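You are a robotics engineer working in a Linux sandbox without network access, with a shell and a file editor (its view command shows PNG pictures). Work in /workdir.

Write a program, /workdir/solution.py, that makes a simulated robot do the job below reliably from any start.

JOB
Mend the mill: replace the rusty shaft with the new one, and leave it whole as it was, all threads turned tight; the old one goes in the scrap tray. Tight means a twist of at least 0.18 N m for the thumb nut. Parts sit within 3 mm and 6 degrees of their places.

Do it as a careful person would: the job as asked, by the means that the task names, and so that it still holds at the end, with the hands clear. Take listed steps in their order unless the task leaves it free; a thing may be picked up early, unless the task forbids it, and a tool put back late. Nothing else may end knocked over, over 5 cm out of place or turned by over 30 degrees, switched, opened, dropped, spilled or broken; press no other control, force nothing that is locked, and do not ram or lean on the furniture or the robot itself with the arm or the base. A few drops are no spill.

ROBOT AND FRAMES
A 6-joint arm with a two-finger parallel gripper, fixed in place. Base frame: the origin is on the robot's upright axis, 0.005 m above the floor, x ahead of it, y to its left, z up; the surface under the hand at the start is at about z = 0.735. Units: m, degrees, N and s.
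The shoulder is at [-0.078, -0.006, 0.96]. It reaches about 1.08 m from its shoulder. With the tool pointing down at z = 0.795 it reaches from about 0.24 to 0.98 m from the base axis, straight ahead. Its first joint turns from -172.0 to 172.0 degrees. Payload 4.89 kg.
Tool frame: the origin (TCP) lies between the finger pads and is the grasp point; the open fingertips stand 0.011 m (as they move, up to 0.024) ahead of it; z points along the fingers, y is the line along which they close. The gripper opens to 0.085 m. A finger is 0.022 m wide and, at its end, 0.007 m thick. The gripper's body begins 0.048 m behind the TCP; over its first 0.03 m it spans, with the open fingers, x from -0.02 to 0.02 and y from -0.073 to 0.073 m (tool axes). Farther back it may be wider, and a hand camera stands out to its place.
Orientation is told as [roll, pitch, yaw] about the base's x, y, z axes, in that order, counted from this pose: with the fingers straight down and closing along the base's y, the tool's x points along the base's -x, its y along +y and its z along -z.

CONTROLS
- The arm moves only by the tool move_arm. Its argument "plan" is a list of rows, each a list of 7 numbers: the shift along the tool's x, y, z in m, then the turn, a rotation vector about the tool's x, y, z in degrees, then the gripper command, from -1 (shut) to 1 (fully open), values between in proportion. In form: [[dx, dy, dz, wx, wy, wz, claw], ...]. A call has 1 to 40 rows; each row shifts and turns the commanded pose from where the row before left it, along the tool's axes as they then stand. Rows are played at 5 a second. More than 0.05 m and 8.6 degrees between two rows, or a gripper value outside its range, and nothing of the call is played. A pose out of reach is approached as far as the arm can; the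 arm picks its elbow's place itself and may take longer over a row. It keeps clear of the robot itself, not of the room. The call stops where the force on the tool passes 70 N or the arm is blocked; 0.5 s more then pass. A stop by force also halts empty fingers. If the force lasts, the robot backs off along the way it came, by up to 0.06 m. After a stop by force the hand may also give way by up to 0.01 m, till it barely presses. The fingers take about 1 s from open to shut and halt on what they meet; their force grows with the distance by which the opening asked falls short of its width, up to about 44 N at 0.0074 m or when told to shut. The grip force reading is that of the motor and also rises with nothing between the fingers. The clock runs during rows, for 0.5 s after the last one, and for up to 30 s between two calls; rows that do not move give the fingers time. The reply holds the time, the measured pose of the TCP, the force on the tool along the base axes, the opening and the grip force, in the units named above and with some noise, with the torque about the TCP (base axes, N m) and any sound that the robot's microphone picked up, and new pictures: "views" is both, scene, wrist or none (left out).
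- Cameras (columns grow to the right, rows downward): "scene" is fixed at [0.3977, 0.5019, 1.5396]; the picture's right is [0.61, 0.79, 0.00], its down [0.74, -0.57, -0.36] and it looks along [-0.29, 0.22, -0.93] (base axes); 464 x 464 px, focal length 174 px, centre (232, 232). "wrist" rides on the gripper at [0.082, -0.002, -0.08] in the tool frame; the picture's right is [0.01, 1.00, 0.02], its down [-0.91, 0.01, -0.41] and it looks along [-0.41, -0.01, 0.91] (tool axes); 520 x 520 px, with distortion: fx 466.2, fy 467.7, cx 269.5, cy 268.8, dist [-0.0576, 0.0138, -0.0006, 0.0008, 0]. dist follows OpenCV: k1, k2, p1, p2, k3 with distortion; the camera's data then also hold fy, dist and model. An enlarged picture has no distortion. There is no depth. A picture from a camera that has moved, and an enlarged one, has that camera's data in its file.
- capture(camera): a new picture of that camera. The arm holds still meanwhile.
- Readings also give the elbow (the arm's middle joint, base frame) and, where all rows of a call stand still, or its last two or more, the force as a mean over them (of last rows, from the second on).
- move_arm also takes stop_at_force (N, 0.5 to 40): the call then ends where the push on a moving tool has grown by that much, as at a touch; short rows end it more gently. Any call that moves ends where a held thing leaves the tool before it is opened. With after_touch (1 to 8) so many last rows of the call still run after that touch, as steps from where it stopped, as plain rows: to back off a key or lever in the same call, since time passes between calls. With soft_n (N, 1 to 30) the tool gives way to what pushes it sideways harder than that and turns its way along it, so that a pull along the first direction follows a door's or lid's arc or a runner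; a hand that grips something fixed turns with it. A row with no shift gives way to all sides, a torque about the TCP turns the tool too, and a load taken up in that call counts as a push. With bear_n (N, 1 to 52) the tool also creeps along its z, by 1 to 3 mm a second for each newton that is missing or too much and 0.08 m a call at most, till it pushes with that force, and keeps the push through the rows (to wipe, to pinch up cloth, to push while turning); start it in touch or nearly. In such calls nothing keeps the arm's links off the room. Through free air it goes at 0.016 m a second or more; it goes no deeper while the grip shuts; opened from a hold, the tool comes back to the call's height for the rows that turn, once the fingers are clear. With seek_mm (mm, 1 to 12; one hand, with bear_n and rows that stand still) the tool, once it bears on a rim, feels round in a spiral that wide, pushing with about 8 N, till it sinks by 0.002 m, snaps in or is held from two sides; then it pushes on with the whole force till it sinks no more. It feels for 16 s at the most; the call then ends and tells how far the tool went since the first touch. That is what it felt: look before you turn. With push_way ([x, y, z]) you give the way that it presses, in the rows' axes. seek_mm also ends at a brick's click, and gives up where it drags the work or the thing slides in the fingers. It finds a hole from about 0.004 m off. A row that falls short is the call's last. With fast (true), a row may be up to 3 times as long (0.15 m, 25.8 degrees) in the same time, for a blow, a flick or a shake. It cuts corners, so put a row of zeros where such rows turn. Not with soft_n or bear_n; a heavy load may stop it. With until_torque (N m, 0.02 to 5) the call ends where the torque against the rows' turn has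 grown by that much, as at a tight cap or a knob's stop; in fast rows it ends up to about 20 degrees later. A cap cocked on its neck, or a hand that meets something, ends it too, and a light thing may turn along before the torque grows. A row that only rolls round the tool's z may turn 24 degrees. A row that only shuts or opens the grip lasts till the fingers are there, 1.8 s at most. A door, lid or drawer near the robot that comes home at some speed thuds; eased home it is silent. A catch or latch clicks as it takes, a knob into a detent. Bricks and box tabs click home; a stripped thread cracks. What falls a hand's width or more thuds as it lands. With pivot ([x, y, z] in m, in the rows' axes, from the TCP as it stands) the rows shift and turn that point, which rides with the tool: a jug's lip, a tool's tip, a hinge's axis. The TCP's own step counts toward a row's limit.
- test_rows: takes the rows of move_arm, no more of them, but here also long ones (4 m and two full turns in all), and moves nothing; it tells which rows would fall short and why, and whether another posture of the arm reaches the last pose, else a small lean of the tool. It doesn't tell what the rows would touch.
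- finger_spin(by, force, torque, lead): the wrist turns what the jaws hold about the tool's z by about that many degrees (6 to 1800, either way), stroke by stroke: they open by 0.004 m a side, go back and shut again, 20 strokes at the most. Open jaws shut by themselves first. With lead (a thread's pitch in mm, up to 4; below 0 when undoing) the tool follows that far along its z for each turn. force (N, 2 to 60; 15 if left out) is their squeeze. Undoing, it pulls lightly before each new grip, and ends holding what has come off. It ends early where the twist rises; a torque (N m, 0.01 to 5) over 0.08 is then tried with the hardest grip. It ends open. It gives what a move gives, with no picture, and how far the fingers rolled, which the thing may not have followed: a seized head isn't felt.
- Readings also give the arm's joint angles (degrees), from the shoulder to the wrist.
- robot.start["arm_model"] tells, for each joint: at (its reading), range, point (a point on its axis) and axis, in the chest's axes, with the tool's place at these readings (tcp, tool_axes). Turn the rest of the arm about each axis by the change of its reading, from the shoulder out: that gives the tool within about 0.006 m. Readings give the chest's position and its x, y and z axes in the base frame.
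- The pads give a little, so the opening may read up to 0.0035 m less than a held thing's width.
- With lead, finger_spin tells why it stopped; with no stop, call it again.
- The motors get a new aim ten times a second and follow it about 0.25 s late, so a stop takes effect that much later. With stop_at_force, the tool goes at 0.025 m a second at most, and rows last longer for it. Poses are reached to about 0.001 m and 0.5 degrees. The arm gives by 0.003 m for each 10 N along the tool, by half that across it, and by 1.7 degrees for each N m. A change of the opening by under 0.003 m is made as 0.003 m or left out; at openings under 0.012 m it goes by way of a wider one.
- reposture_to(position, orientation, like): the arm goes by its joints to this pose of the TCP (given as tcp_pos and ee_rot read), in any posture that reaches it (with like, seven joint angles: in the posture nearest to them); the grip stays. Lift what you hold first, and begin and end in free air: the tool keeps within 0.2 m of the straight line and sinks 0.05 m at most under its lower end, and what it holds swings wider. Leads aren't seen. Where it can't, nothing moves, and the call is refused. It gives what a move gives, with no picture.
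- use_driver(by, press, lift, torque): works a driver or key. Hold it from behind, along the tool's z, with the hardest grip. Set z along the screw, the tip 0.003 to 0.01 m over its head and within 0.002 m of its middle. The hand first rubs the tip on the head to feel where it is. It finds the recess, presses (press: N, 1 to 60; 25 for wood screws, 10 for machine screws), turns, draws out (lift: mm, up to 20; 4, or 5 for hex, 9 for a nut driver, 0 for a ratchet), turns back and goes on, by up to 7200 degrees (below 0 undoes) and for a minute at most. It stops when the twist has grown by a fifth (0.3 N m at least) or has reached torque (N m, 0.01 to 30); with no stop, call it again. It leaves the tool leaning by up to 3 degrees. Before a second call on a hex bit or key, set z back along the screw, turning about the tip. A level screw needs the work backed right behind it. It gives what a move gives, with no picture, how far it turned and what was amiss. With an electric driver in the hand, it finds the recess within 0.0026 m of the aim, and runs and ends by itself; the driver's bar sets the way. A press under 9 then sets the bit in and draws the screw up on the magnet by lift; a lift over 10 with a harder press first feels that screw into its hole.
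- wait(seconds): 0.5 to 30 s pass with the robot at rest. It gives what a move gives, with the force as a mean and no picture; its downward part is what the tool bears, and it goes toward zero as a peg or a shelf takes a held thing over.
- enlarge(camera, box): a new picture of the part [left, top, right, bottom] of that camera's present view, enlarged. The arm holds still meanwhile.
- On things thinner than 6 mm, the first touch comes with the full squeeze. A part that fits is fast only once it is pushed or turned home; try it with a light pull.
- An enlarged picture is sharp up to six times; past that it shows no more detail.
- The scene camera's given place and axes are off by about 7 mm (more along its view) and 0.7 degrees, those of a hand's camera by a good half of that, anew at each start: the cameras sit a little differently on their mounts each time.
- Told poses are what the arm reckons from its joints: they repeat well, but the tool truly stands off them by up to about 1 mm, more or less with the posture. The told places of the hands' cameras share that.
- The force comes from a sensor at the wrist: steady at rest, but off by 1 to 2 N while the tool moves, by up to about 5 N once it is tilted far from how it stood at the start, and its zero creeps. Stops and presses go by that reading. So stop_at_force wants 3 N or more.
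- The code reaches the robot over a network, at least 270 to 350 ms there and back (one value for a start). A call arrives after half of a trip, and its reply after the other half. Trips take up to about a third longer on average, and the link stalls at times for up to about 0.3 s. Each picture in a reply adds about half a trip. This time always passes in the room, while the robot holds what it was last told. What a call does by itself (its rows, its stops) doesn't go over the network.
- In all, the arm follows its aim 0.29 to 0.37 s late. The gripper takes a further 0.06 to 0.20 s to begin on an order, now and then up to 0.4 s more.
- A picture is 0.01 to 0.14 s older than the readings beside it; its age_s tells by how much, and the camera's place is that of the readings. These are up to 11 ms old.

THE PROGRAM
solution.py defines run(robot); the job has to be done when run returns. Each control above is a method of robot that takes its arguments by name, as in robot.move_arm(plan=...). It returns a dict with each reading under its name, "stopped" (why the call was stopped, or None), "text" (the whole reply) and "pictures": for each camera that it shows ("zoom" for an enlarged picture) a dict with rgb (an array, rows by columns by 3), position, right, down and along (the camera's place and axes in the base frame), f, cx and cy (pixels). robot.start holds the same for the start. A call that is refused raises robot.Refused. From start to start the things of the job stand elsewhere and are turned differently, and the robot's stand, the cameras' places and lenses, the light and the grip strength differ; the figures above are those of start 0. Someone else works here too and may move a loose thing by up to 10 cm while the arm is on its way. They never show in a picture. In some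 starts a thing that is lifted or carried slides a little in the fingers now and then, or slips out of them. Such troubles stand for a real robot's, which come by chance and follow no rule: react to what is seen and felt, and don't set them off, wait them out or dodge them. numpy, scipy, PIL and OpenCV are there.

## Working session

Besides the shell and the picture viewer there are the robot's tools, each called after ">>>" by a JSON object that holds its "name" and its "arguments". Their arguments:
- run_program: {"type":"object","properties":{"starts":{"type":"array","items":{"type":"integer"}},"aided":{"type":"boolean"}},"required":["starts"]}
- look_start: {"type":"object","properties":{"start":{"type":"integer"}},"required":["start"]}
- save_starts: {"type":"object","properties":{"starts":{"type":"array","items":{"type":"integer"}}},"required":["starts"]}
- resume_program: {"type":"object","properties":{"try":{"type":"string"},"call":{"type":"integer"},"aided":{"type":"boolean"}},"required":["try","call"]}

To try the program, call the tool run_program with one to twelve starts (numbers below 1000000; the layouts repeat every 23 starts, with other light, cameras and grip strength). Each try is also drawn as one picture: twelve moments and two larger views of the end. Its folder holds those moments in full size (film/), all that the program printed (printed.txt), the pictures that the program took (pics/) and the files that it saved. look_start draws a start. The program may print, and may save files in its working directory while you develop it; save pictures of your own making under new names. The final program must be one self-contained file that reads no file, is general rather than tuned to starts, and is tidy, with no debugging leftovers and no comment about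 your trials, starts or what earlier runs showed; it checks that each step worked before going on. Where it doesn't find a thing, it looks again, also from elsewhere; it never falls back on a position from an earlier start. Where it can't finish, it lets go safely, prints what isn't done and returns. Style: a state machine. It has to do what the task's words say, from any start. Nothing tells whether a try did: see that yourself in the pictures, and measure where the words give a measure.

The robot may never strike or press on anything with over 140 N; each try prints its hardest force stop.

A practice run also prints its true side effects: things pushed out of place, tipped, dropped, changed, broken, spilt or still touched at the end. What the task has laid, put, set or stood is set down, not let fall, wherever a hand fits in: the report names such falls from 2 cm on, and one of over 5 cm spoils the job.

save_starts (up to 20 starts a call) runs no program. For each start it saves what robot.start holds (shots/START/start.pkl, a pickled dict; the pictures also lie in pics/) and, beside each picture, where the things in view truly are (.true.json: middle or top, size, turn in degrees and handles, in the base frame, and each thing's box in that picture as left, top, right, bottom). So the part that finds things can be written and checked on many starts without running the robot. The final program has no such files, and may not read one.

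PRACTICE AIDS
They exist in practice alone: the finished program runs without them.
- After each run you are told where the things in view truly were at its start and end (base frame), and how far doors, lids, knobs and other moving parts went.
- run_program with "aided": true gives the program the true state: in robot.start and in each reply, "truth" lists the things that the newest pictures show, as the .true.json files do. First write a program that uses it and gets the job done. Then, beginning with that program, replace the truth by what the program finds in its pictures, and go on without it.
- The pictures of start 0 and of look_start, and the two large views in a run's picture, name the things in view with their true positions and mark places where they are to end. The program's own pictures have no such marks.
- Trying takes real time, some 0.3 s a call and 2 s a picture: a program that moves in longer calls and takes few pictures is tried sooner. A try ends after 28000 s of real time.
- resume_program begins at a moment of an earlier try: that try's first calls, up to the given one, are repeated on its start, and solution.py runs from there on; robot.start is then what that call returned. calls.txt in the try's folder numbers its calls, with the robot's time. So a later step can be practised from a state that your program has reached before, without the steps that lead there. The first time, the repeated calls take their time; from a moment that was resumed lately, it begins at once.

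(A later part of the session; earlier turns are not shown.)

```bash
cd /workdir; cat runs/014_start17/log.txt | cut -c1-200; tail -22 runs/014_start13/log.txt | cut -c1-150; tail -22 runs/014_start4/log.txt | cut -c1-150; grep -h -E "pull|tray|mill " runs/014_start{0,1,12}/log.txt | grep -v '   T ' | cut -c1-170; tail -14 runs/014_start0/log.txt
```

```text
FIND_MILL  t 0 call 0
   mill odds 361
   mill 0.5 [0.4249 0.7178 0.7523] -47.79 k -0.02952 mount [-6.3 -0.7 1.6] [-0.1 0.4 0.2] moved [9.1 -7.7 17.1]
   mill odds -146
   mill odds -456
   mill odds 377
   mill 0.5 [0.4243 0.7190 0.7518] -47.72 k -0.02931 mount [-6.9 -0.2 2.0] [-0.1 0.4 0.1] moved [-1.8 -12.3 17.0]
   mill odds 0
   mill odds -186
   mill odds -189
   mill odds -459
   stop: OUT OF REACH [-0.0303, -0.5402, 1.1349] [0.6, -0.5, -0.5]
   mill odds -224
!! TROUBLE Hopeless('the mill is nowhere to be seen')
GIVE_UP  t 110.4 call 21
WITHDRAW  t 110.4 call 21
GRASP right nut t 116 call 34
   plan 0.21 Grasp(point=(0, 0, 3.5), width=24.4, gap=35, yaw=0.0, lean=0.0, depth=0.0) rel yaw -18
   seen 51 [-0.3 0.4 0.0] [0.0 0.0 -0.0]
      T thumb nut true-est(mill axes) [-0.3, 0.7, 1.9] yaw 166 45.9 tilt 0 0 [0.884, 0.897]
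UNSCREW right nut t 126.5 call 37
   undo [-0.17, -0.14, -0.01] [-0.4, -0.1, 0.3] 0.9115
   undo [-0.02, 0.0, -0.02] [0.7, -1.4, -1.9] 0.9127
   undo [-0.01, -0.03, 0.0] [0.3, -1.3, -0.7] 0.9141
   undo [-0.19, -0.01, -0.02] [-2.7, -1.0, -1.0] 0.9153
   pull 0.1 10.1 -0.87 err 1.7
   undo [-0.07, 0.14, -0.01] [-3.5, -1.9, 0.7] 0.9174
   pull 0 8.9 0.59 err 3.1
LIFT right nut t 188.1 call 54
   gripped 0.0236 [-1.8 -2.0 0.0]
      T thumb nut true-est(mill axes) [-0.4, 2.6, -1.7] yaw 3 52.6 tilt 0 0.4 [0.889, 0.902]
!! TROUBLE Trouble('the right nut is stuck')
RECOVER right nut t 191.4 call 56
      T thumb nut true-est(mill axes) [-0.4, -0.1, -1.7] yaw 4 52.6 tilt 0 0.4 [0.889, 0.902]
GIVE_UP right nut t 192.8 call 57
WITHDRAW right nut t 192.8 call 57
   stop: stopped in row 3: the held thing left the tool; the commanded pose is now the measured one [0.3478, 0.599, 1.0097] [0.0, 0.1, 0.7]
!! TROUBLE Trouble('stopped in row 3: the held thing left the tool; the commanded pose is now the measured one')
UNSCREW left nut t 225.2 call 70
   undo [0.03, -0.02, -0.03] [1.5, -1.3, -0.5] 0.9186
   undo [0.0, -0.1, -0.02] [1.8, -1.1, -2.7] 0.9201
   undo [0.04, -0.04, -0.02] [2.3, -1.8, -0.6] 0.9215
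   undo [0.06, -0.01, -0.02] [2.0, -2.2, -0.6] 0.9228
   pull 0 7.8 -0.7 err 1.6
   undo [-0.05, -0.02, -0.03] [2.3, -1.1, 0.0] 0.9242
   pull 0 7.7 -0.06 err 2.1
   undo [-0.03, -0.04, -0.04] [1.8, -0.5, -0.7] 0.9255
   pull 0 7.6 -0.3 err 2.6
   undo [0.02, -0.11, -0.04] [1.6, -0.4, -0.3] 0.927
   pull 0 7.7 0.03 err 3.3
LIFT left nut t 317.3 call 97
   gripped 0.0243 [0.0 -0.0 0.0]
      T thumb nut true-est(mill axes) [0.5, -1.0, -3.4] yaw 99 51.3 tilt 0 0.4 [0.897, 0.91]
!! TROUBLE Trouble('the left nut is stuck')
RECOVER left nut t 320.8 call 99
      T thumb nut true-est(mill axes) [0.5, -1.0, -3.4] yaw 99 51.3 tilt 0 0.4 [0.897, 0.91]
GIVE_UP left nut t 322.2 call 100
WITHDRAW left nut t 322.2 call 100
   stop: stopped in row 3: the held thing left the tool; the commanded pose is now the measured one [0.4145, 0.659, 1.0127] [-0.2, -0.1, -0.1]
!! TROUBLE Trouble('stopped in row 3: the held thing left the tool; the commanded pose is now the measured one')
   mill odds -78
   mill odds 497
   mill 0.7 [0.2419 0.7317 0.7346] -38.3 k 0.003023 mount [-3.4 -0.2 7.6] [0.1 0.2 0.2] moved [1.4 -1.6 0.4]
   tray 125 (array([0.4673, 0.5094, 0.7346]), 158.0213415703434, array([0.9945, 0.9870, 1.0873]))
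   pull 0.1 11.1 0.28 err 2.4
   pull 3.6 -0.2 -0.57 err 2.9
   pull 0 10.6 0.18 err 1.6
   pull 0 10.8 0.79 err 2
   pull 4.5 0.1 -0.18 err 2.1
   tray 115 (array([0.4684, 0.5082, 0.7346]), 157.25711920740474, array([0.9791, 0.9979, 1.0507]))
!! TROUBLE Hopeless("the hand can't get at the scrap tray")
   mill odds 496
   mill 0.75 [0.6889 0.2374 0.7339] -93.9 k 0.02442 mount [-6.2 -0.2 2.2] [-0.3 -0.0 0.5] moved [-3.6 4.9 -1.2]
   tray 207 (array([0.6169, -0.0723, 0.7339]), 102.68287708912494, array([0.9659, 0.9250, 1.0804]))
   pull 3.9 0.7 0.51 err 2.2
   pull 0 8.4 -2.12 err 1.3
   pull 4 0.3 -0.15 err 1.9
   tray 191 (array([0.6181, -0.0732, 0.7339]), 102.73069854492667, array([0.9673, 0.9258, 0.9744]))
!! TROUBLE Hopeless("the hand can't get at the scrap tray")
   mill odds 193
   mill 0.75 [0.5406 0.6929 0.7374] -51 k 0.00359 mount [-2.8 -2.6 4.0] [0.1 0.4 -0.1] moved [0.6 -1.7 1.1]
   tray 92 (array([0.7376, 0.4047, 0.7374]), 136.7110230665491, array([1.0270, 0.9983, 0.9185]))
   pull 0 10.4 -0.46 err 1.8
   pull 0 10.6 -0.6 err 1.9
   pull 4 -0.2 -0.44 err 2.5
   pull 0 5.6 -0.27 err 2
   pull 0 5.6 -0.7 err 2.6
   pull 3.5 0.6 -0.58 err 3.4
   tray 137 (array([0.7381, 0.4046, 0.7374]), 136.61779143172794, array([1.0231, 0.9911, 0.9063]))
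!! TROUBLE Hopeless("the hand can't get at the scrap tray")
GRASP rusty shaft t 413.1 call 136
   plan 0.28 Grasp(point=(0, 0, 72), width=11.5, gap=28, yaw=0.0, lean=60, depth=7) rel yaw -25
   seen 31 [-1.9 0.1 0.0] [0.0 0.0 0.0]
      T rusty shaft true-est(mill axes) [1.5, 1.4, 0.4] yaw -38 51.7 tilt 0 0 [0.797, 0.915]
LIFT rusty shaft t 426.3 call 139
   gripped 0.0115 [1.7 0.9 0.0]
      T rusty shaft true-est(mill axes) [-0.7, -0.1, 0.4] yaw -38 51.7 tilt 1 0 [0.797, 0.915]
   grip 0.78 [0.9 0.6 -1.5] [0.3 -1.2 -0.6] odds 67 65 w 0.0115
      T rusty shaft true-est(mill axes) [0.5, 1.1, 0.4] yaw -38 51.7 tilt 0 1.3 [0.815, 0.933]
SCRAP rusty shaft t 431.8 call 142
   scrap [inf inf inf inf inf inf]
!! TROUBLE Hopeless("the hand can't get at the scrap tray")
GIVE_UP rusty shaft t 431.8 call 142
WITHDRAW rusty shaft t 431.8 call 142
```

```bash
cd /workdir && wc -l src/*.py dev/*.py && cat src/10_geometry.py src/20_solids.py
```

```text
   101 src/10_geometry.py
   131 src/20_solids.py
   128 src/30_models.py
   150 src/40_fitting.py
    68 src/50_search.py
   148 src/60_arm.py
   223 src/70_bench.py
   542 src/80_job.py
    69 dev/base.py
    18 dev/data.py
    52 dev/devtools.py
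    25 dev/dims.py
    25 dev/e1.py
    34 dev/e2.py
    23 dev/e3.py
    36 dev/e4.py
    37 dev/e5.py
    58 dev/e6.py
    50 dev/e7.py
    19 dev/e8.py
    19 dev/ed.py
    15 dev/layouts.py
    21 dev/lib.py
    14 dev/m.py
    52 dev/measure.py
  2058 total
"""Mend the mill: take it apart, change the shaft, and build it up again.

Things are found by fitting outline models to the wrist camera's pictures. Poses are 4 x 4
matrices in the base frame (metres); the models are drawn in millimetres and scaled to the mill
that is seen.
"""
import itertools
from collections import Counter
from enum import Enum, auto
from functools import cached_property
from typing import NamedTuple

import cv2
import numpy as np
from scipy import ndimage
from scipy.spatial.transform import Rotation

MM = 0.001
UP = np.array([0.0, 0.0, 1.0])


# ---------------------------------------------------------------------------------- geometry

def shift(x=0.0, y=0.0, z=0.0):
    pose = np.eye(4)
    pose[:3, 3] = x, y, z
    return pose


def turn(x=0.0, y=0.0, z=0.0):
    """The pose turned by a rotation vector in degrees."""
    pose = np.eye(4)
    pose[:3, :3] = cv2.Rodrigues(np.radians([x, y, z], dtype=float))[0]
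    return pose


def nudge(step):
    """The pose for a shift (m) followed by a rotation vector (degrees)."""
    return shift(*step[:3]) @ turn(*step[3:6])


def scaled(pose, factor):
    return pose @ np.diag([*np.broadcast_to(factor, 3), 1.0])


def inv(pose):
    return np.linalg.inv(pose)


def apply(pose, points):
    return np.asarray(points, float) @ pose[:3, :3].T + pose[:3, 3]


def at(pose, position):
    """The same orientation at another position."""
    pose = pose.copy()
    pose[:3, 3] = position
    return pose


def rotvec(pose):
    return Rotation.from_matrix(pose[:3, :3]).as_rotvec(degrees=True)


def wrap(angle, period=360.0):
    return (angle + period / 2) % period - period / 2


def heading(vector):
    return float(np.degrees(np.arctan2(vector[1], vector[0])))


def tilt(pose):
    return float(np.degrees(np.arccos(np.clip(pose[2, 2], -1, 1))))


def apart(a, b):
    """The level distance between two poses."""
    return float(np.hypot(*(a[:2, 3] - b[:2, 3])))


def between(a, b, share):
    """The pose that share of the way from a to b, along a straight line."""
    return at(a @ turn(*(share * rotvec(inv(a) @ b))), a[:3, 3] + share * (b[:3, 3] - a[:3, 3]))


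def down(yaw=0.0, lean=0.0):
    """The tool pointing down with its camera looking along yaw; lean swings the tips forward."""
    return turn(z=yaw) @ turn(y=180.0 - lean)


def tool_pose(reply):
    roll, pitch, yaw = reply["ee_rot"]
    return shift(*reply["tcp_pos"]) @ turn(z=yaw) @ turn(y=pitch) @ turn(x=roll) @ down()


def finger_reach(width):
    """How far the fingertips stand ahead of the TCP at an opening."""
    return np.sqrt(0.05715 ** 2 - (width / 2 - 0.0055) ** 2) - 0.03295


# ------------------------------------------------------------------------------------ solids

def line_samples(a, b):
    """Rows of (point, direction) along a straight edge."""
    a, b = np.array(a, float), np.array(b, float)
    length = np.linalg.norm(b - a)
    share = np.linspace(0.15, 0.85, 4) if length < 12 else np.linspace(0.08, 0.92, 4 + int(length / 7.3))
    return np.c_[a + share[:, None] * (b - a), np.tile((b - a) / length, (len(share), 1))]


def circle_samples(radius, z, x=0.0):
    angle = np.linspace(0, 2 * np.pi, 16 + 4 * int(radius / 3.3), endpoint=False)
    c, s = np.cos(angle), np.sin(angle)
    return np.c_[x + radius * c, radius * s, z + 0 * c, -s, c, 0 * c]


def rectangle_samples(hx, hy, z, x=0.0):
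    corners = [(x - hx, -hy, z), (x + hx, -hy, z), (x + hx, hy, z), (x - hx, hy, z)]
    return np.vstack([line_samples(corners[i - 1], corners[i]) for i in range(4)])


class Box:
    """A block with half sides hx and hy between two heights, centred at x."""

    def __init__(self, hx, hy, z0, z1, x=0.0, y=0.0, outline=True):
        self.low, self.high = np.array([x - hx, y - hy, z0]), np.array([x + hx, y + hy, z1])
        self.sharp = np.zeros((0, 6))
        if outline:
            uprights = [line_samples((x + i * hx, j * hy, z0), (x + i * hx, j * hy, z1))
                        for i in (-1, 1) for j in (-1, 1)]
            self.sharp = np.vstack([rectangle_samples(hx, hy, z, x) for z in (z0, z1)] + uprights)
            self.sharp[:, 1] += y

    def edges(self, eye):
        return self.sharp

    def skin(self):
        return np.array(list(itertools.product(*np.linspace(self.low, self.high, 3).T)))

    def span(self, points, eye, margin):
        """Where the rays from the points to the eye enter and leave the bounds, as shares."""
        ray = eye - points
        ray[ray == 0] = 1e-9
        a, b = (self.low - margin - points) / ray, (self.high + margin - points) / ray
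        return np.minimum(a, b).max(axis=1).clip(0), np.maximum(a, b).min(axis=1).clip(None, 1)

    def hides(self, points, eye):
        enter, leave = self.span(points, eye, -0.15)
        return enter < leave

    def distance(self, points):
        return np.linalg.norm(np.maximum(self.low - points, points - self.high).clip(0), axis=1)


class Lathe(Box):
    """A turned part on an upright axis at x, given by its section's (radius, height) corners."""
    CELL = 0.25

    def __init__(self, section, rims=(), x=0.0):
        self.section, self.axis = np.array(section, float), np.array([x, 0.0, 0.0])
        self.radius = self.section[:, 0].max()
        z0, z1 = self.section[:, 1].min(), self.section[:, 1].max()
        super().__init__(self.radius, self.radius, z0, z1, x, outline=False)
        self.sharp = np.vstack([self.sharp] + [circle_samples(*section[i], x) for i in rims])
        cells = np.zeros((int((z1 - z0) / self.CELL) + 6, int(self.radius / self.CELL) + 4), np.uint8)
        corners = (self.section - [0, z0]) / self.CELL + [0, 2]
        cv2.fillPoly(cells, [np.round(corners).astype(np.int32)], 1)
        self.cells = cv2.erode(cells, np.ones((3, 3), np.uint8)).astype(bool)

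    def skin(self):
        return np.vstack([circle_samples(r, z, self.axis[0])[:, :3] for r, z in self.section if r])

    def edges(self, eye):
        """The sharp rims and the outer faces' silhouettes as seen from the eye."""
        eye = eye - self.axis
        samples = [self.sharp]
        for (r0, z0), (r1, z1) in zip(self.section, self.section[1:]):
            if z1 - z0 < 3:
                continue
            cosine = (r0 + (r1 - r0) * (eye[2] - z0) / (z1 - z0)) / (np.hypot(*eye[:2]) + 1e-9)
            if abs(cosine) < 0.95:
                for side in (-1, 1):
                    angle = np.arctan2(eye[1], eye[0]) + side * np.arccos(cosine)
                    out = np.array([np.cos(angle), np.sin(angle), 0.0])
                    samples.append(line_samples(self.axis + r0 * out + z0 * UP,
                                                self.axis + r1 * out + z1 * UP))
        return np.vstack(samples)

    def hides(self, points, eye):
        enter, leave = self.span(points, eye, 0.0)
        hidden = enter < leave
        if hidden.any():
            start = points[hidden]
            share = np.linspace(enter[hidden], leave[hidden], 8 + int(self.radius))[..., None]
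            probe = start + share * (eye - start) - self.axis
            column = np.round(np.hypot(probe[..., 0], probe[..., 1]) / self.CELL).astype(int)
            row = np.round((probe[..., 2] - self.low[2]) / self.CELL).astype(int) + 2
            hidden[hidden] = self.cells[row, column.clip(0, self.cells.shape[1] - 1)].any(axis=0)
        return hidden

    def distance(self, points):
        across = np.hypot(points[:, 0] - self.axis[0], points[:, 1]) - self.radius
        along = np.maximum(self.low[2] - points[:, 2], points[:, 2] - self.high[2])
        return np.hypot(across.clip(0), along.clip(0))


class Shape:
    """Solids and further marked edges (holes, chamfers) in one frame."""

    def __init__(self, *solids, marks=()):
        self.solids, self.marks = solids, list(marks)
        self.low = np.min([solid.low for solid in solids], axis=0)
        self.high = np.max([solid.high for solid in solids], axis=0)
        self.middle = (self.low + self.high) / 2
        self.radius = np.linalg.norm(self.high - self.middle)
        self.skin = np.vstack([solid.skin() for solid in solids])

    def edges(self, eye):
        return np.vstack([solid.edges(eye) for solid in self.solids] + self.marks)

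    def hides(self, points, eye):
        ray, middle = points - eye, self.middle - eye
        hidden = (ray @ middle) ** 2 > (middle @ middle - self.radius ** 2) * (ray * ray).sum(axis=1)
        if hidden.any():
            hidden[hidden] = np.any([solid.hides(points[hidden], eye) for solid in self.solids], axis=0)
        return hidden

    def distance(self, points):
        return np.min([solid.distance(points) for solid in self.solids], axis=0)
```

```bash
cd /workdir && cat src/30_models.py src/40_fitting.py
```

```text
# ------------------------------------------------------------------------------------ models
# Each part has its origin on its axis at its foot. The frame has its origin on the table, its x
# along the bridge bar and its y towards the back.

POST_X = 55.45
POST = [(0, 73), (4.33, 73), (4.33, 132), (2.7, 133), (2.7, 160.3), (2.1, 161.1), (0, 161.1)]

FRAME = Shape(
    Box(81.2, 69.9, 0, 10.6, outline=False), Box(62, 52, 10, 60.2, outline=False),
    Box(6, 10, 28, 40, y=-62, outline=False), Box(69.9, 56.3, 60.2, 73.1),
    Lathe([(32.1, 73), (32.1, 79), (28.1, 79), (26.7, 77.8), (26.7, 73)], [1, 2, 3]),
    Lathe(POST, [5], -POST_X), Lathe(POST, [5], POST_X),
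    marks=[circle_samples(4.2, 73.1), rectangle_samples(81.2, 69.9, 10.6)])
SQUARE_END = Shape(Box(4.14, 4.14, 101.4, 116.2), marks=[rectangle_samples(3.0, 3.0, 117.8)])
SHAFT = Shape(
    Lathe([(0, 0), (2.7, 0), (2.7, 12), (0, 12)], [1]),
    Lathe([(0, 12), (18.3, 12), (18.3, 14.5), (7.7, 35), (0, 35)], [1, 3]),
    Lathe([(0, 35), (5.76, 35), (5.76, 101.2), (0, 101.2)], [2]),
    Lathe([(0, 101), (5.0, 101), (5.0, 116), (3.6, 117.6), (0, 117.6)], [3]))
RING = Shape(Lathe([(20, 0), (25.9, 0), (25.9, 23), (20.1, 23), (15, 9)], [1, 2, 3]))
HOPPER = Shape(Lathe(
    [(27.3, 0), (29.9, 0), (29.9, 11.2), (44.8, 34.4), (44.8, 46.1), (42.4, 46.1), (42.4, 35.5),
     (27.1, 11), (19.8, 11), (19.8, 8), (27.3, 8)], range(1, 9)))
BAR = Shape(Box(67.8, 11.64, 0, 8), marks=[
    circle_samples(6.3, 8), circle_samples(3.5, 8, -POST_X), circle_samples(3.5, 8, POST_X)])
NUT = Shape(Lathe([(3, 0), (7.2, 0), (7.2, 4.1), (12.3, 4.1), (12.3, 12.6), (3, 12.6)], [1, 3, 4, 5]))
COLLAR = Shape(Lathe([(6.85, 0), (10.35, 0), (10.35, 19.45), (6.85, 19.45)], range(4)))
CRANK = Shape(
    Box(10.66, 10.66, 0, 12.1), Box(35, 6.76, 5.4, 10.7, x=45),
    Lathe([(0, 11), (6.7, 11), (11.1, 21.2), (11.1, 31.2), (8.8, 41.9), (0, 41.9)], [4], 72.95),
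    marks=[rectangle_samples(4.27, 4.27, 12.1)])
TRAY = Shape(
    Box(80, 54, 0, 3, outline=False),
    *[Box(1.5, 54, 0, 34, x=x, outline=False) for x in (-78.5, 78.5)],
    *[Box(80, 1.5, 0, 34, y=y, outline=False) for y in (-52.5, 52.5)],
    marks=[rectangle_samples(80, 54, 0), rectangle_samples(83, 57, 35)])
BLOCK = Shape(Box(34, 34, 0, 29))
FINGER = Shape(
    Box(11, 3.3, -38, 0, y=3.7, outline=False), Box(10, 5, -38, -6, y=11, outline=False),
    Box(15, 16, -58, -30, y=20, outline=False), Box(20, 25, -90, -50, y=15, outline=False),
    marks=[line_samples((-11, 0.4, -8), (-11, 0.4, -30)), line_samples((7, 0.15, 0), (-7, 0.15, 0)),
           line_samples((11, 1.5, 0), (11, 6, 0)), line_samples((11, 7, -2), (11, 7, -26))])


class Grasp(NamedTuple):
    """A hold on a part: the point lies depth behind the fingertips; gap is the opening before."""
    point: tuple
    width: float
    gap: float
    yaw: float = 0.0
    lean: float = 0.0
    depth: float = 0.0

    def tool(self, size):
        """The tool's pose in the part's frame."""
        back = finger_reach(self.width * size) - self.depth * MM
        return shift(*np.multiply(self.point, size)) @ down(self.yaw, self.lean) @ shift(z=-back)


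class Kind(NamedTuple):
    """What is known about a sort of thing."""
    shape: Shape
    grasps: tuple = ()       # the best first
    spins: tuple = (0,)      # turns about its axis that leave it the same
    mill_spins: tuple = (0,)  # turns from its seat that suit the hand at the mill
    rests: tuple = ()        # rotation vectors of the ways it may lie, other than upright
    entry: float = 0.0       # how far over its seat it first meets another part (mm)


ROUND = tuple(range(-180, 180, 15))
FRONT = (90, 75, 105, 60, 120)

RUSTY_SHAFT_KIND = Kind(
    SHAFT, [Grasp((0, 0, 72), 11.5, 28, lean=lean, depth=7) for lean in (60, 50)],
    ROUND, FRONT, [(0, -97.5, 0)], entry=12)
NEW_SHAFT_KIND = Kind(
    SHAFT, [Grasp((0, 0, 94), 11.5, 28, lean=lean, depth=12) for lean in (25, 12, 0, 38, 55)],
    ROUND, FRONT, [(0, -97.5, 0)], entry=12)
RING_KIND = Kind(
    RING, [Grasp((0, 0, 21), 52.4, 66, lean=35, depth=8)], ROUND, (90, 80, 100), entry=14)
HOPPER_KIND = Kind(
    HOPPER, [Grasp((0, -42.4, 37.8), 3.7, 11.5)], ROUND, entry=10)
BAR_KIND = Kind(
    BAR, [Grasp((0, 0, 1.5), 23.2, 38, yaw=yaw) for yaw in (0, 180)], entry=44)
NUT_KIND = Kind(
    NUT, [Grasp((0, 0, 3.5), 24.4, 35)], ROUND, FRONT, entry=17)
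COLLAR_KIND = Kind(
    COLLAR, [Grasp((0, 0, 5), 20.9, 36)], ROUND, FRONT, entry=35)
CRANK_KIND = Kind(
    CRANK, [Grasp((0, 0, 2.5), 21.6, 36, yaw=yaw) for yaw in (0, 180)], entry=15.5)

# The parts from the bottom up, with their seats in the frame.
STACK = (
    ("rusty shaft", RUSTY_SHAFT_KIND, (0, 0, 61.8)),
    ("ring burr", RING_KIND, (0, 0, 74.1)),
    ("hopper", HOPPER_KIND, (0, 0, 89.55)),
    ("bridge bar", BAR_KIND, (0, 0, 136.2)),
    ("left nut", NUT_KIND, (-POST_X, 0, 145.1)),
    ("right nut", NUT_KIND, (POST_X, 0, 145.1)),
    ("collar", COLLAR_KIND, (0, 0, 145.1)),
    ("crank", CRANK_KIND, (0, 0, 164.7)),
)


def whole_mill(pose):
    """The bodies of the assembled mill, whose crank sags a little on the shaft."""
    sag = {"crank": turn(y=2.8)}
    return [(FRAME, pose)] + [(kind.shape, pose @ shift(*seat) @ sag.get(name, np.eye(4)))
                              for name, kind, seat in STACK]


def hand_points(width):
    """Points all over the hand, its camera and the wrist, in the tool frame."""
    def block(xs, ys, zs):
        return np.array(list(itertools.product(xs, ys, zs)))

    tip, inner = finger_reach(width), width / 2
    finger = np.vstack([block((-half, 0, half), (inner, inner + thick), [tip - back])
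                        for back, half, thick in ((0, 0.011, 0.007), (0.012, 0.011, 0.013),
                                                  (0.028, 0.011, 0.018), (0.046, 0.014, 0.031))]
                       + [block((-0.019, 0.019), (0.02, 0.04, 0.058 + inner / 3), (-0.05, -0.065))])
    ring = np.radians(np.arange(0, 360, 30))
    body = [np.c_[r * np.cos(ring), r * np.sin(ring), np.full(12, z)]
            for r, z in ((0.04, -0.08), (0.04, -0.11), (0.045, -0.15), (0.06, -0.2), (0.08, -0.25))]
    camera = block((-0.072, -0.055, 0.05, 0.066, 0.098), (-0.016, 0, 0.016), (-0.07, -0.11))
    return np.vstack([finger, finger * [1, -1, 1], *body, camera])


# ----------------------------------------------------------------------------------- fitting

def camera_pose(picture):
    pose = np.eye(4)
    pose[:3] = np.array([picture[key] for key in ("right", "down", "along", "position")]).T
    return pose


class View:
    """A picture from the wrist camera with the pose and opening of the hand that took it.

    mount is the small correction, in the tool frame, of the camera's told place.
    """

    def __init__(self, picture, tool, width, mount):
        self.rgb, self.tool, self.width = picture["rgb"], tool, width
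        self.told = inv(tool) @ camera_pose(picture)
        self.focal = np.array([picture["f"], picture.get("fy", picture["f"])])
        self.centre = np.array([picture["cx"], picture["cy"]]) - 0.5
        self.lens = picture.get("dist", np.zeros(5))
        self.size = np.array(self.rgb.shape[1::-1])
        self.tone = np.log(cv2.GaussianBlur(self.rgb.astype(np.float32), (0, 0), 0.7) + 20)
        self.remount(mount)

    def remount(self, mount):
        self.camera = self.tool @ mount @ self.told
        self.inward = inv(self.camera)
        self.eye = self.camera[:3, 3]

    def project(self, points):
        local = apply(self.inward, points)
        x, y = np.moveaxis((local[..., :2] / local[..., 2:].clip(1e-3)).clip(-1.5, 1.5), -1, 0)
        k1, k2, p1, p2, k3 = self.lens
        r2 = x * x + y * y
        swell = 1 + r2 * (k1 + r2 * (k2 + r2 * k3))
        bent = np.stack([x * swell + 2 * p1 * x * y + p2 * (r2 + 2 * x * x),
                         y * swell + 2 * p2 * x * y + p1 * (r2 + 2 * y * y)], axis=-1)
        return bent * self.focal + self.centre

    def hand(self):
        """The two fingers as (shape, pose) bodies."""
        finger = shift(0, min(self.width, 0.085) / 2, finger_reach(self.width))
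        return [(FINGER, scaled(self.tool @ turn(z=side) @ finger, MM)) for side in (0, 180)]

    def sees(self, points, bodies):
        """Which points lie in the picture, hidden by neither the bodies nor the hand."""
        pixels = self.project(points)
        seen = np.all((pixels > 3) & (pixels < self.size - 4), axis=1)
        for shape, pose in self.hand() + list(bodies):
            inward = inv(pose)
            seen[seen] = ~shape.hides(apply(inward, points[seen]), apply(inward, self.eye))
        return seen

    def outline(self, shape, pose, bodies):
        """A body's visible edge samples: model points, pixels and the pixels' normals."""
        samples = shape.edges(apply(inv(pose), self.eye))
        samples = samples[self.sees(apply(pose, samples[:, :3]), bodies)]
        pixels = self.project(apply(pose, samples[:, :3]))
        along = self.project(apply(pose, samples[:, :3] + 0.1 * samples[:, 3:])) - pixels
        along /= np.linalg.norm(along, axis=1, keepdims=True) + 1e-12
        return samples[:, :3], pixels, along[:, ::-1] * [1, -1]

    def steps(self, pixels, normals, reach):
        """The colour steps across each edge sample: their offsets (px) and strengths (0 to 1)."""
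        offsets = np.arange(-reach - 1.5, reach + 1.6, 0.5)
        across = pixels[:, None] + offsets[:, None] * normals[:, None]
        along = normals[:, None, ::-1] * [1, -1]
        profile = np.mean([sample(self.tone, across + k * along) for k in (-1.5, 0, 1.5)], axis=0)
        slope = np.linalg.norm(profile[:, 4:] - profile[:, :-4], axis=2) / 2
        before, middle, after = slope[:, :-2], slope[:, 1:-1], slope[:, 2:]
        peak = (middle > before) & (middle >= after)
        fine = 0.25 * (before - after) / np.minimum(before - 2 * middle + after, -1e-9)
        return offsets[3:-3] + fine * peak, peak * middle ** 2 / (middle ** 2 + 0.03 ** 2)

    @cached_property
    def evidence(self):
        """For eight directions, how much each pixel speaks for an edge there (log odds)."""
        dx, dy = (cv2.Sobel(self.tone, cv2.CV_32F, *order, scale=1 / 8) for order in ((1, 0), (0, 1)))
        xx, xy, yy = (cv2.GaussianBlur((a * b).sum(axis=2), (0, 0), 1.0)
                      for a, b in ((dx, dx), (dx, dy), (dy, dy)))
        floor = 0.02 ** 2 + 2 * np.median(xx + yy)
        odds = []
        for angle in np.arange(8) * np.pi / 8:
            c, s = float(np.cos(angle)), float(np.sin(angle))
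            energy = (4 * (c * c * xx + 2 * c * s * xy + s * s * yy) - 3 * (xx + yy)).clip(0)
            edge = cv2.dilate(energy / (energy + floor), np.ones((3, 3), np.uint8))
            usual = cv2.blur(edge, (61, 61)).clip(0.1, 0.65)
            odds.append(edge * np.log(0.7 / usual) + (1 - edge) * np.log(0.3 / (1 - usual)))
        return np.array(odds, np.float16)

    @cached_property
    def contrast(self):
        """The picture's tones less that of the table, the prevailing warm colour."""
        tones = self.tone[::8, ::8].reshape(-1, 3)
        warmth = tones[:, 0] - tones[:, 2]
        return self.tone - np.median(tones[warmth >= min(0.25, np.median(warmth))], axis=0)


def sample(image, pixels):
    pixels = pixels.astype(np.float32)
    return cv2.remap(image, pixels[..., 0], pixels[..., 1], cv2.INTER_LINEAR,
                     borderMode=cv2.BORDER_REPLICATE)


def fit(views, model, spread, others=(), blur=(4.0, 2.5, 1.5, 1.0, 1.0), start=0.0):
    """Fits a model's edges to the views, from coarse to fine.

    model(x, view) gives the (shape, pose) bodies for the parameters x, which are expected within
    spread of zero. Returns x and the share of the visible edges that the pictures bear out.
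    """
    spread = np.asarray(spread, float)
    free = np.flatnonzero(spread)
    x, support = start + np.zeros(len(spread)), 0.0
    for width in blur:
        slopes, offsets, strengths = [], [], []
        for view in views:
            bodies = model(x, view)
            outlines = [view.outline(shape, pose, bodies + list(others)) for shape, pose in bodies]
            pixels, normals = (np.vstack([outline[k] for outline in outlines]) for k in (1, 2))
            if not len(pixels):
                continue
            slope = []
            for i in free:
                moved = model(x + 0.01 * spread[i] * np.eye(len(x))[i], view)
                points = np.vstack([apply(body[1], line[0]) for body, line in zip(moved, outlines)])
                slope.append(((view.project(points) - pixels) * normals).sum(axis=1) / 0.01)
            offset, strength = view.steps(pixels, normals, np.ceil(2.5 * width))
            slopes.append(np.array(slope).T)
            offsets.append(offset)
            strengths.append(strength)
        if sum(map(len, slopes)) < 12:
            return x, 0.0
        step, support = settle(np.vstack(slopes), np.vstack(offsets), np.vstack(strengths),
                               x[free] / spread[free], width)
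        x[free] += step * spread[free]
    return x, support


def settle(slope, offset, strength, strain, width):
    """The parameter step that best lays edge samples on nearby colour steps, and its support."""
    step = np.zeros(len(strain))
    for _ in range(8):
        near = strength * np.exp(-0.5 * ((offset - (slope @ step)[:, None]) / width) ** 2)
        total = near.sum(axis=1) + 1e-9
        target = (near * offset).sum(axis=1) / total
        weighted = slope.T * (total / (total + 0.3) / width ** 2)
        step = np.linalg.solve(weighted @ slope + np.eye(len(step)), weighted @ target - strain)
    return step, float(near.max(axis=1).mean())
```

```bash
cd /workdir && cat src/50_search.py src/60_arm.py
```

```text
# ------------------------------------------------------------------------------------ search

def green(view):
    red, green_, blue = np.moveaxis(view.tone, -1, 0)
    return ((green_ - red) / 0.2).clip(0, 1) * ((green_ - blue + 0.05) / 0.15).clip(0, 1)


def dark(view):
    red, _, blue = np.moveaxis(view.contrast, -1, 0)
    return (-red / 0.4).clip(0, 1) * ((blue - red) / 0.3).clip(0, 1)


def unlike_table(view):
    light = view.contrast.mean(axis=2)
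    odd = (view.contrast.var(axis=2) / 0.07 ** 2 + (light / 0.45) ** 2) ** 2
    return odd / (odd + 1)


def level_grid(centre, radius, cell):
    side = np.arange(-round(radius / cell), round(radius / cell) + 1) * cell
    return np.stack(np.meshgrid(side, side, [0.0], indexing="ij"), axis=-1)[:, :, 0] + centre


def tint_map(views, tint, grid, bodies):
    """A tint's mean over the views at the grid's points, and how many views show each."""
    total, count = np.zeros((2, *grid.shape[:2]))
    for view in views:
        seen = view.sees(grid.reshape(-1, 3), bodies).reshape(count.shape)
        total += seen * sample(tint(view), view.project(grid))
        count += seen
    return total / (count + 0.2), count


def blobs(views, tint, size, centre, radius, bodies):
    """Yields the middles of tinted patches of about that size, the clearest first."""
    cell = max(0.004, size / 8)
    grid = level_grid(centre, radius, cell)
    level, _ = tint_map(views, tint, grid, bodies)
    level = (ndimage.gaussian_filter(level, 0.3 * size / cell)
             - ndimage.gaussian_filter(level, 0.9 * size / cell))
    while level.max() > 0.01:
        spot = grid[np.unravel_index(level.argmax(), level.shape)]
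        level[np.linalg.norm(grid - spot, axis=2) < max(0.02, size / 2)] = 0
        yield spot


def odds(views, shape, pose, bodies, offsets=np.zeros((1, 3))):
    """How much the views speak for the shape at the pose, shifted by each of the offsets."""
    total = np.zeros(len(offsets))
    for view in views:
        points, _, normals = view.outline(shape, pose, [(shape, pose), *bodies])
        way = np.round(np.arctan2(normals[:, 1], normals[:, 0]) * 8 / np.pi).astype(int) % 8
        pixels = view.project(apply(pose, points) + offsets[:, None])
        pixels = np.round(pixels).astype(int).clip(0, view.size - 1)
        total += view.evidence[way, pixels[..., 1], pixels[..., 0]].sum(axis=1, dtype=float)
    return total


def best_shifts(views, shape, poses, bodies, radius, count):
    """The poses, each shifted level to where it matches best; the best count of them."""
    offsets = level_grid(np.zeros(3), radius, radius / 7).reshape(-1, 3)
    found = []
    for pose in poses:
        score = odds(views, shape, pose, bodies, offsets)
        found.append((score.max(), shift(*offsets[score.argmax()]) @ pose))
    return [pose for _, pose in sorted(found, key=lambda item: -item[0])[:count]]


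# --------------------------------------------------------------------------------------- arm

class Trouble(Exception):
    """A step did not work as it should."""


class Slipped(Trouble):
    """The held part is no longer in the fingers."""


class Arm:
    """Moves the hand through poses in the base frame and takes pictures with its camera.

    The methods line, roll, jaws and pause queue rows; play sends them.
    """
    OPEN = 0.085

    def __init__(self, robot):
        self.robot, self.reply = robot, robot.start
        self.aim, self.claw, self.rows = self.pose, 2 * min(self.width / self.OPEN, 1) - 1, []
        self.shoulder = np.add(robot.start["chest position"], robot.start["arm_model"]["point"][0])
        self.mount = np.eye(4)
        self.first = View(robot.start["pictures"]["wrist"], self.pose, self.width, self.mount)
        self.held_width = None

    @property
    def pose(self):
        return tool_pose(self.reply)

    @property
    def width(self):
        return self.reply["gripper_width"]

    @property
    def wrist(self):
        return self.reply["joint angles"][-1]

    def polar(self, pose):
        """A tool pose's bearing and distance from the first joint, and its yaw off that bearing."""
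        out = pose[:2, 3] - self.shoulder[:2]
        bearing = heading(out)
        return bearing, np.hypot(*out), wrap(heading(pose[:, 1]) - 80 - bearing) - 10

    def bearing(self, point):
        return heading(np.subtract(point[:2], self.shoulder[:2]))

    def reaches(self, pose):
        wrist = apply(pose, [0, 0, -0.242]) - self.shoulder
        return (np.hypot(*wrist[:2]) > 0.34 and np.linalg.norm(wrist) < 0.905
                and abs(self.polar(pose)[2]) < 165 and pose[2, 2] < -0.4)

    def line(self, pose, step=0.04):
        start, move = self.aim, inv(self.aim) @ pose
        count = int(max(np.linalg.norm(move[:3, 3]) / step, np.linalg.norm(rotvec(move)) / 8.4)) + 1
        for i in range(count):
            there = between(start, pose, (i + 1) / count)
            move = inv(self.aim) @ there
            self.rows.append([*move[:3, 3], *rotvec(move), self.claw])
            self.aim = there
        return self

    def rise(self, height, step=0.04):
        return self.line(shift(z=height) @ self.aim, step)

    def roll(self, angle, advance=0.0):
        count = int(abs(angle) / 23.9) + 1
        self.rows += [[0, 0, advance / count, 0, 0, angle / count, self.claw]] * count
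        self.aim = self.aim @ shift(z=advance) @ turn(z=angle)
        return self

    def jaws(self, width):
        self.claw = 2 * width / self.OPEN - 1
        return self.pause(1)

    def pause(self, count=2):
        self.rows += [[0, 0, 0, 0, 0, 0, self.claw]] * count
        return self

    def arc(self, goal, step=0.035):
        """Poses from the present one to the goal that swing round the first joint."""
        def frame(bearing, distance, yaw, z):
            return shift(*self.shoulder[:2], z) @ turn(z=bearing) @ shift(distance) @ turn(z=yaw)

        a, b = (np.array([*self.polar(pose), pose[2, 3]]) for pose in (self.aim, goal))
        leans = inv(frame(*a)) @ self.aim, inv(frame(*b)) @ goal
        swing, out, yaw, _ = b - a
        length = np.hypot(np.radians(swing) * max(a[1], b[1]), out)
        angle = np.hypot(swing + yaw, np.linalg.norm(rotvec(inv(leans[0]) @ leans[1])))
        return [frame(*(a + share * (b - a))) @ between(*leans, share)
                for share in np.linspace(0, 1, int(max(length / step, angle / 8)) + 2)]

    def play(self, views="none", **options):
        """Plays the queued rows. Tells whether one of the stops in options ended them."""
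        rows, self.rows = np.array(self.rows, float).tolist(), []
        for first in range(0, len(rows), 40):
            last = first + 40 >= len(rows)
            self.reply = self.robot.move_arm(plan=rows[first:first + 40], **options,
                                             views=views if last else "none")
            stopped = self.reply["stopped"] or ""
            short = "out of reach" in self.reply["text"]
            if stopped or short: "as much as" in stopped or log("   stop:", stopped[:90] or "OUT OF REACH", self.reply["tcp_pos"], self.reply["wrist_force"])  #DEV
            if "as much as" in stopped:
                self.aim = at(self.aim, [*self.aim[:2, 3], self.pose[2, 3]])
            elif stopped or short:
                self.aim = self.pose
            if self.held_width and ("left the tool" in stopped or self.width < self.held_width / 4):
                raise Slipped("the part left the fingers")
            if stopped and not options:
                raise Trouble(stopped)
            if stopped or short:
                return bool(stopped)
        return False

    def trim(self):
        """In free air, takes out what the hand stands off its aim."""
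        for _ in range(2):
            goal, off = self.aim, inv(self.pose) @ self.aim
            if np.abs(off[:3, 3]).max() < 0.0008 and np.abs(rotvec(off)).max() < 0.5:
                return
            log("   trim", off[:3, 3] * 1000, rotvec(off))  #DEV
            self.aim = self.pose
            self.line(goal).pause().play()

    def lower(self, z, force=4.0, step=0.002):
        """Feels straight down towards a height; tells whether the hand met something."""
        return self.rise(z - self.aim[2, 3], step).play(stop_at_force=force)

    def viewpoint(self, target, distance, yaw, lean):
        """The tool pose that has the target in the middle of the picture."""
        pose = down(yaw, lean)
        return at(pose, target - apply(pose @ self.first.told, [0, 0, distance]))

    def look(self):
        """Plays the queued rows, comes to rest and takes a picture."""
        self.pause().play(views="wrist")
        pictures = self.reply["pictures"] or self.robot.capture(camera="wrist")["pictures"]
        return View(pictures["wrist"], self.pose, self.width, self.mount)

    def zoom(self, point, radius):
        """An enlarged picture of the surroundings of a point."""
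        local = apply(inv(self.pose @ self.mount @ self.first.told), point)
        half = int(np.clip(self.first.focal[0] * radius / local[2], 44, 200))
        middle = self.first.centre + self.first.focal * local[:2] / local[2]
        u, v = middle.clip(half, self.first.size - half).astype(int).tolist()
        reply = self.robot.enlarge(camera="wrist", box=[u - half, v - half, u + half, v + half])
        return View(reply["pictures"]["zoom"], self.pose, self.width, self.mount)
```

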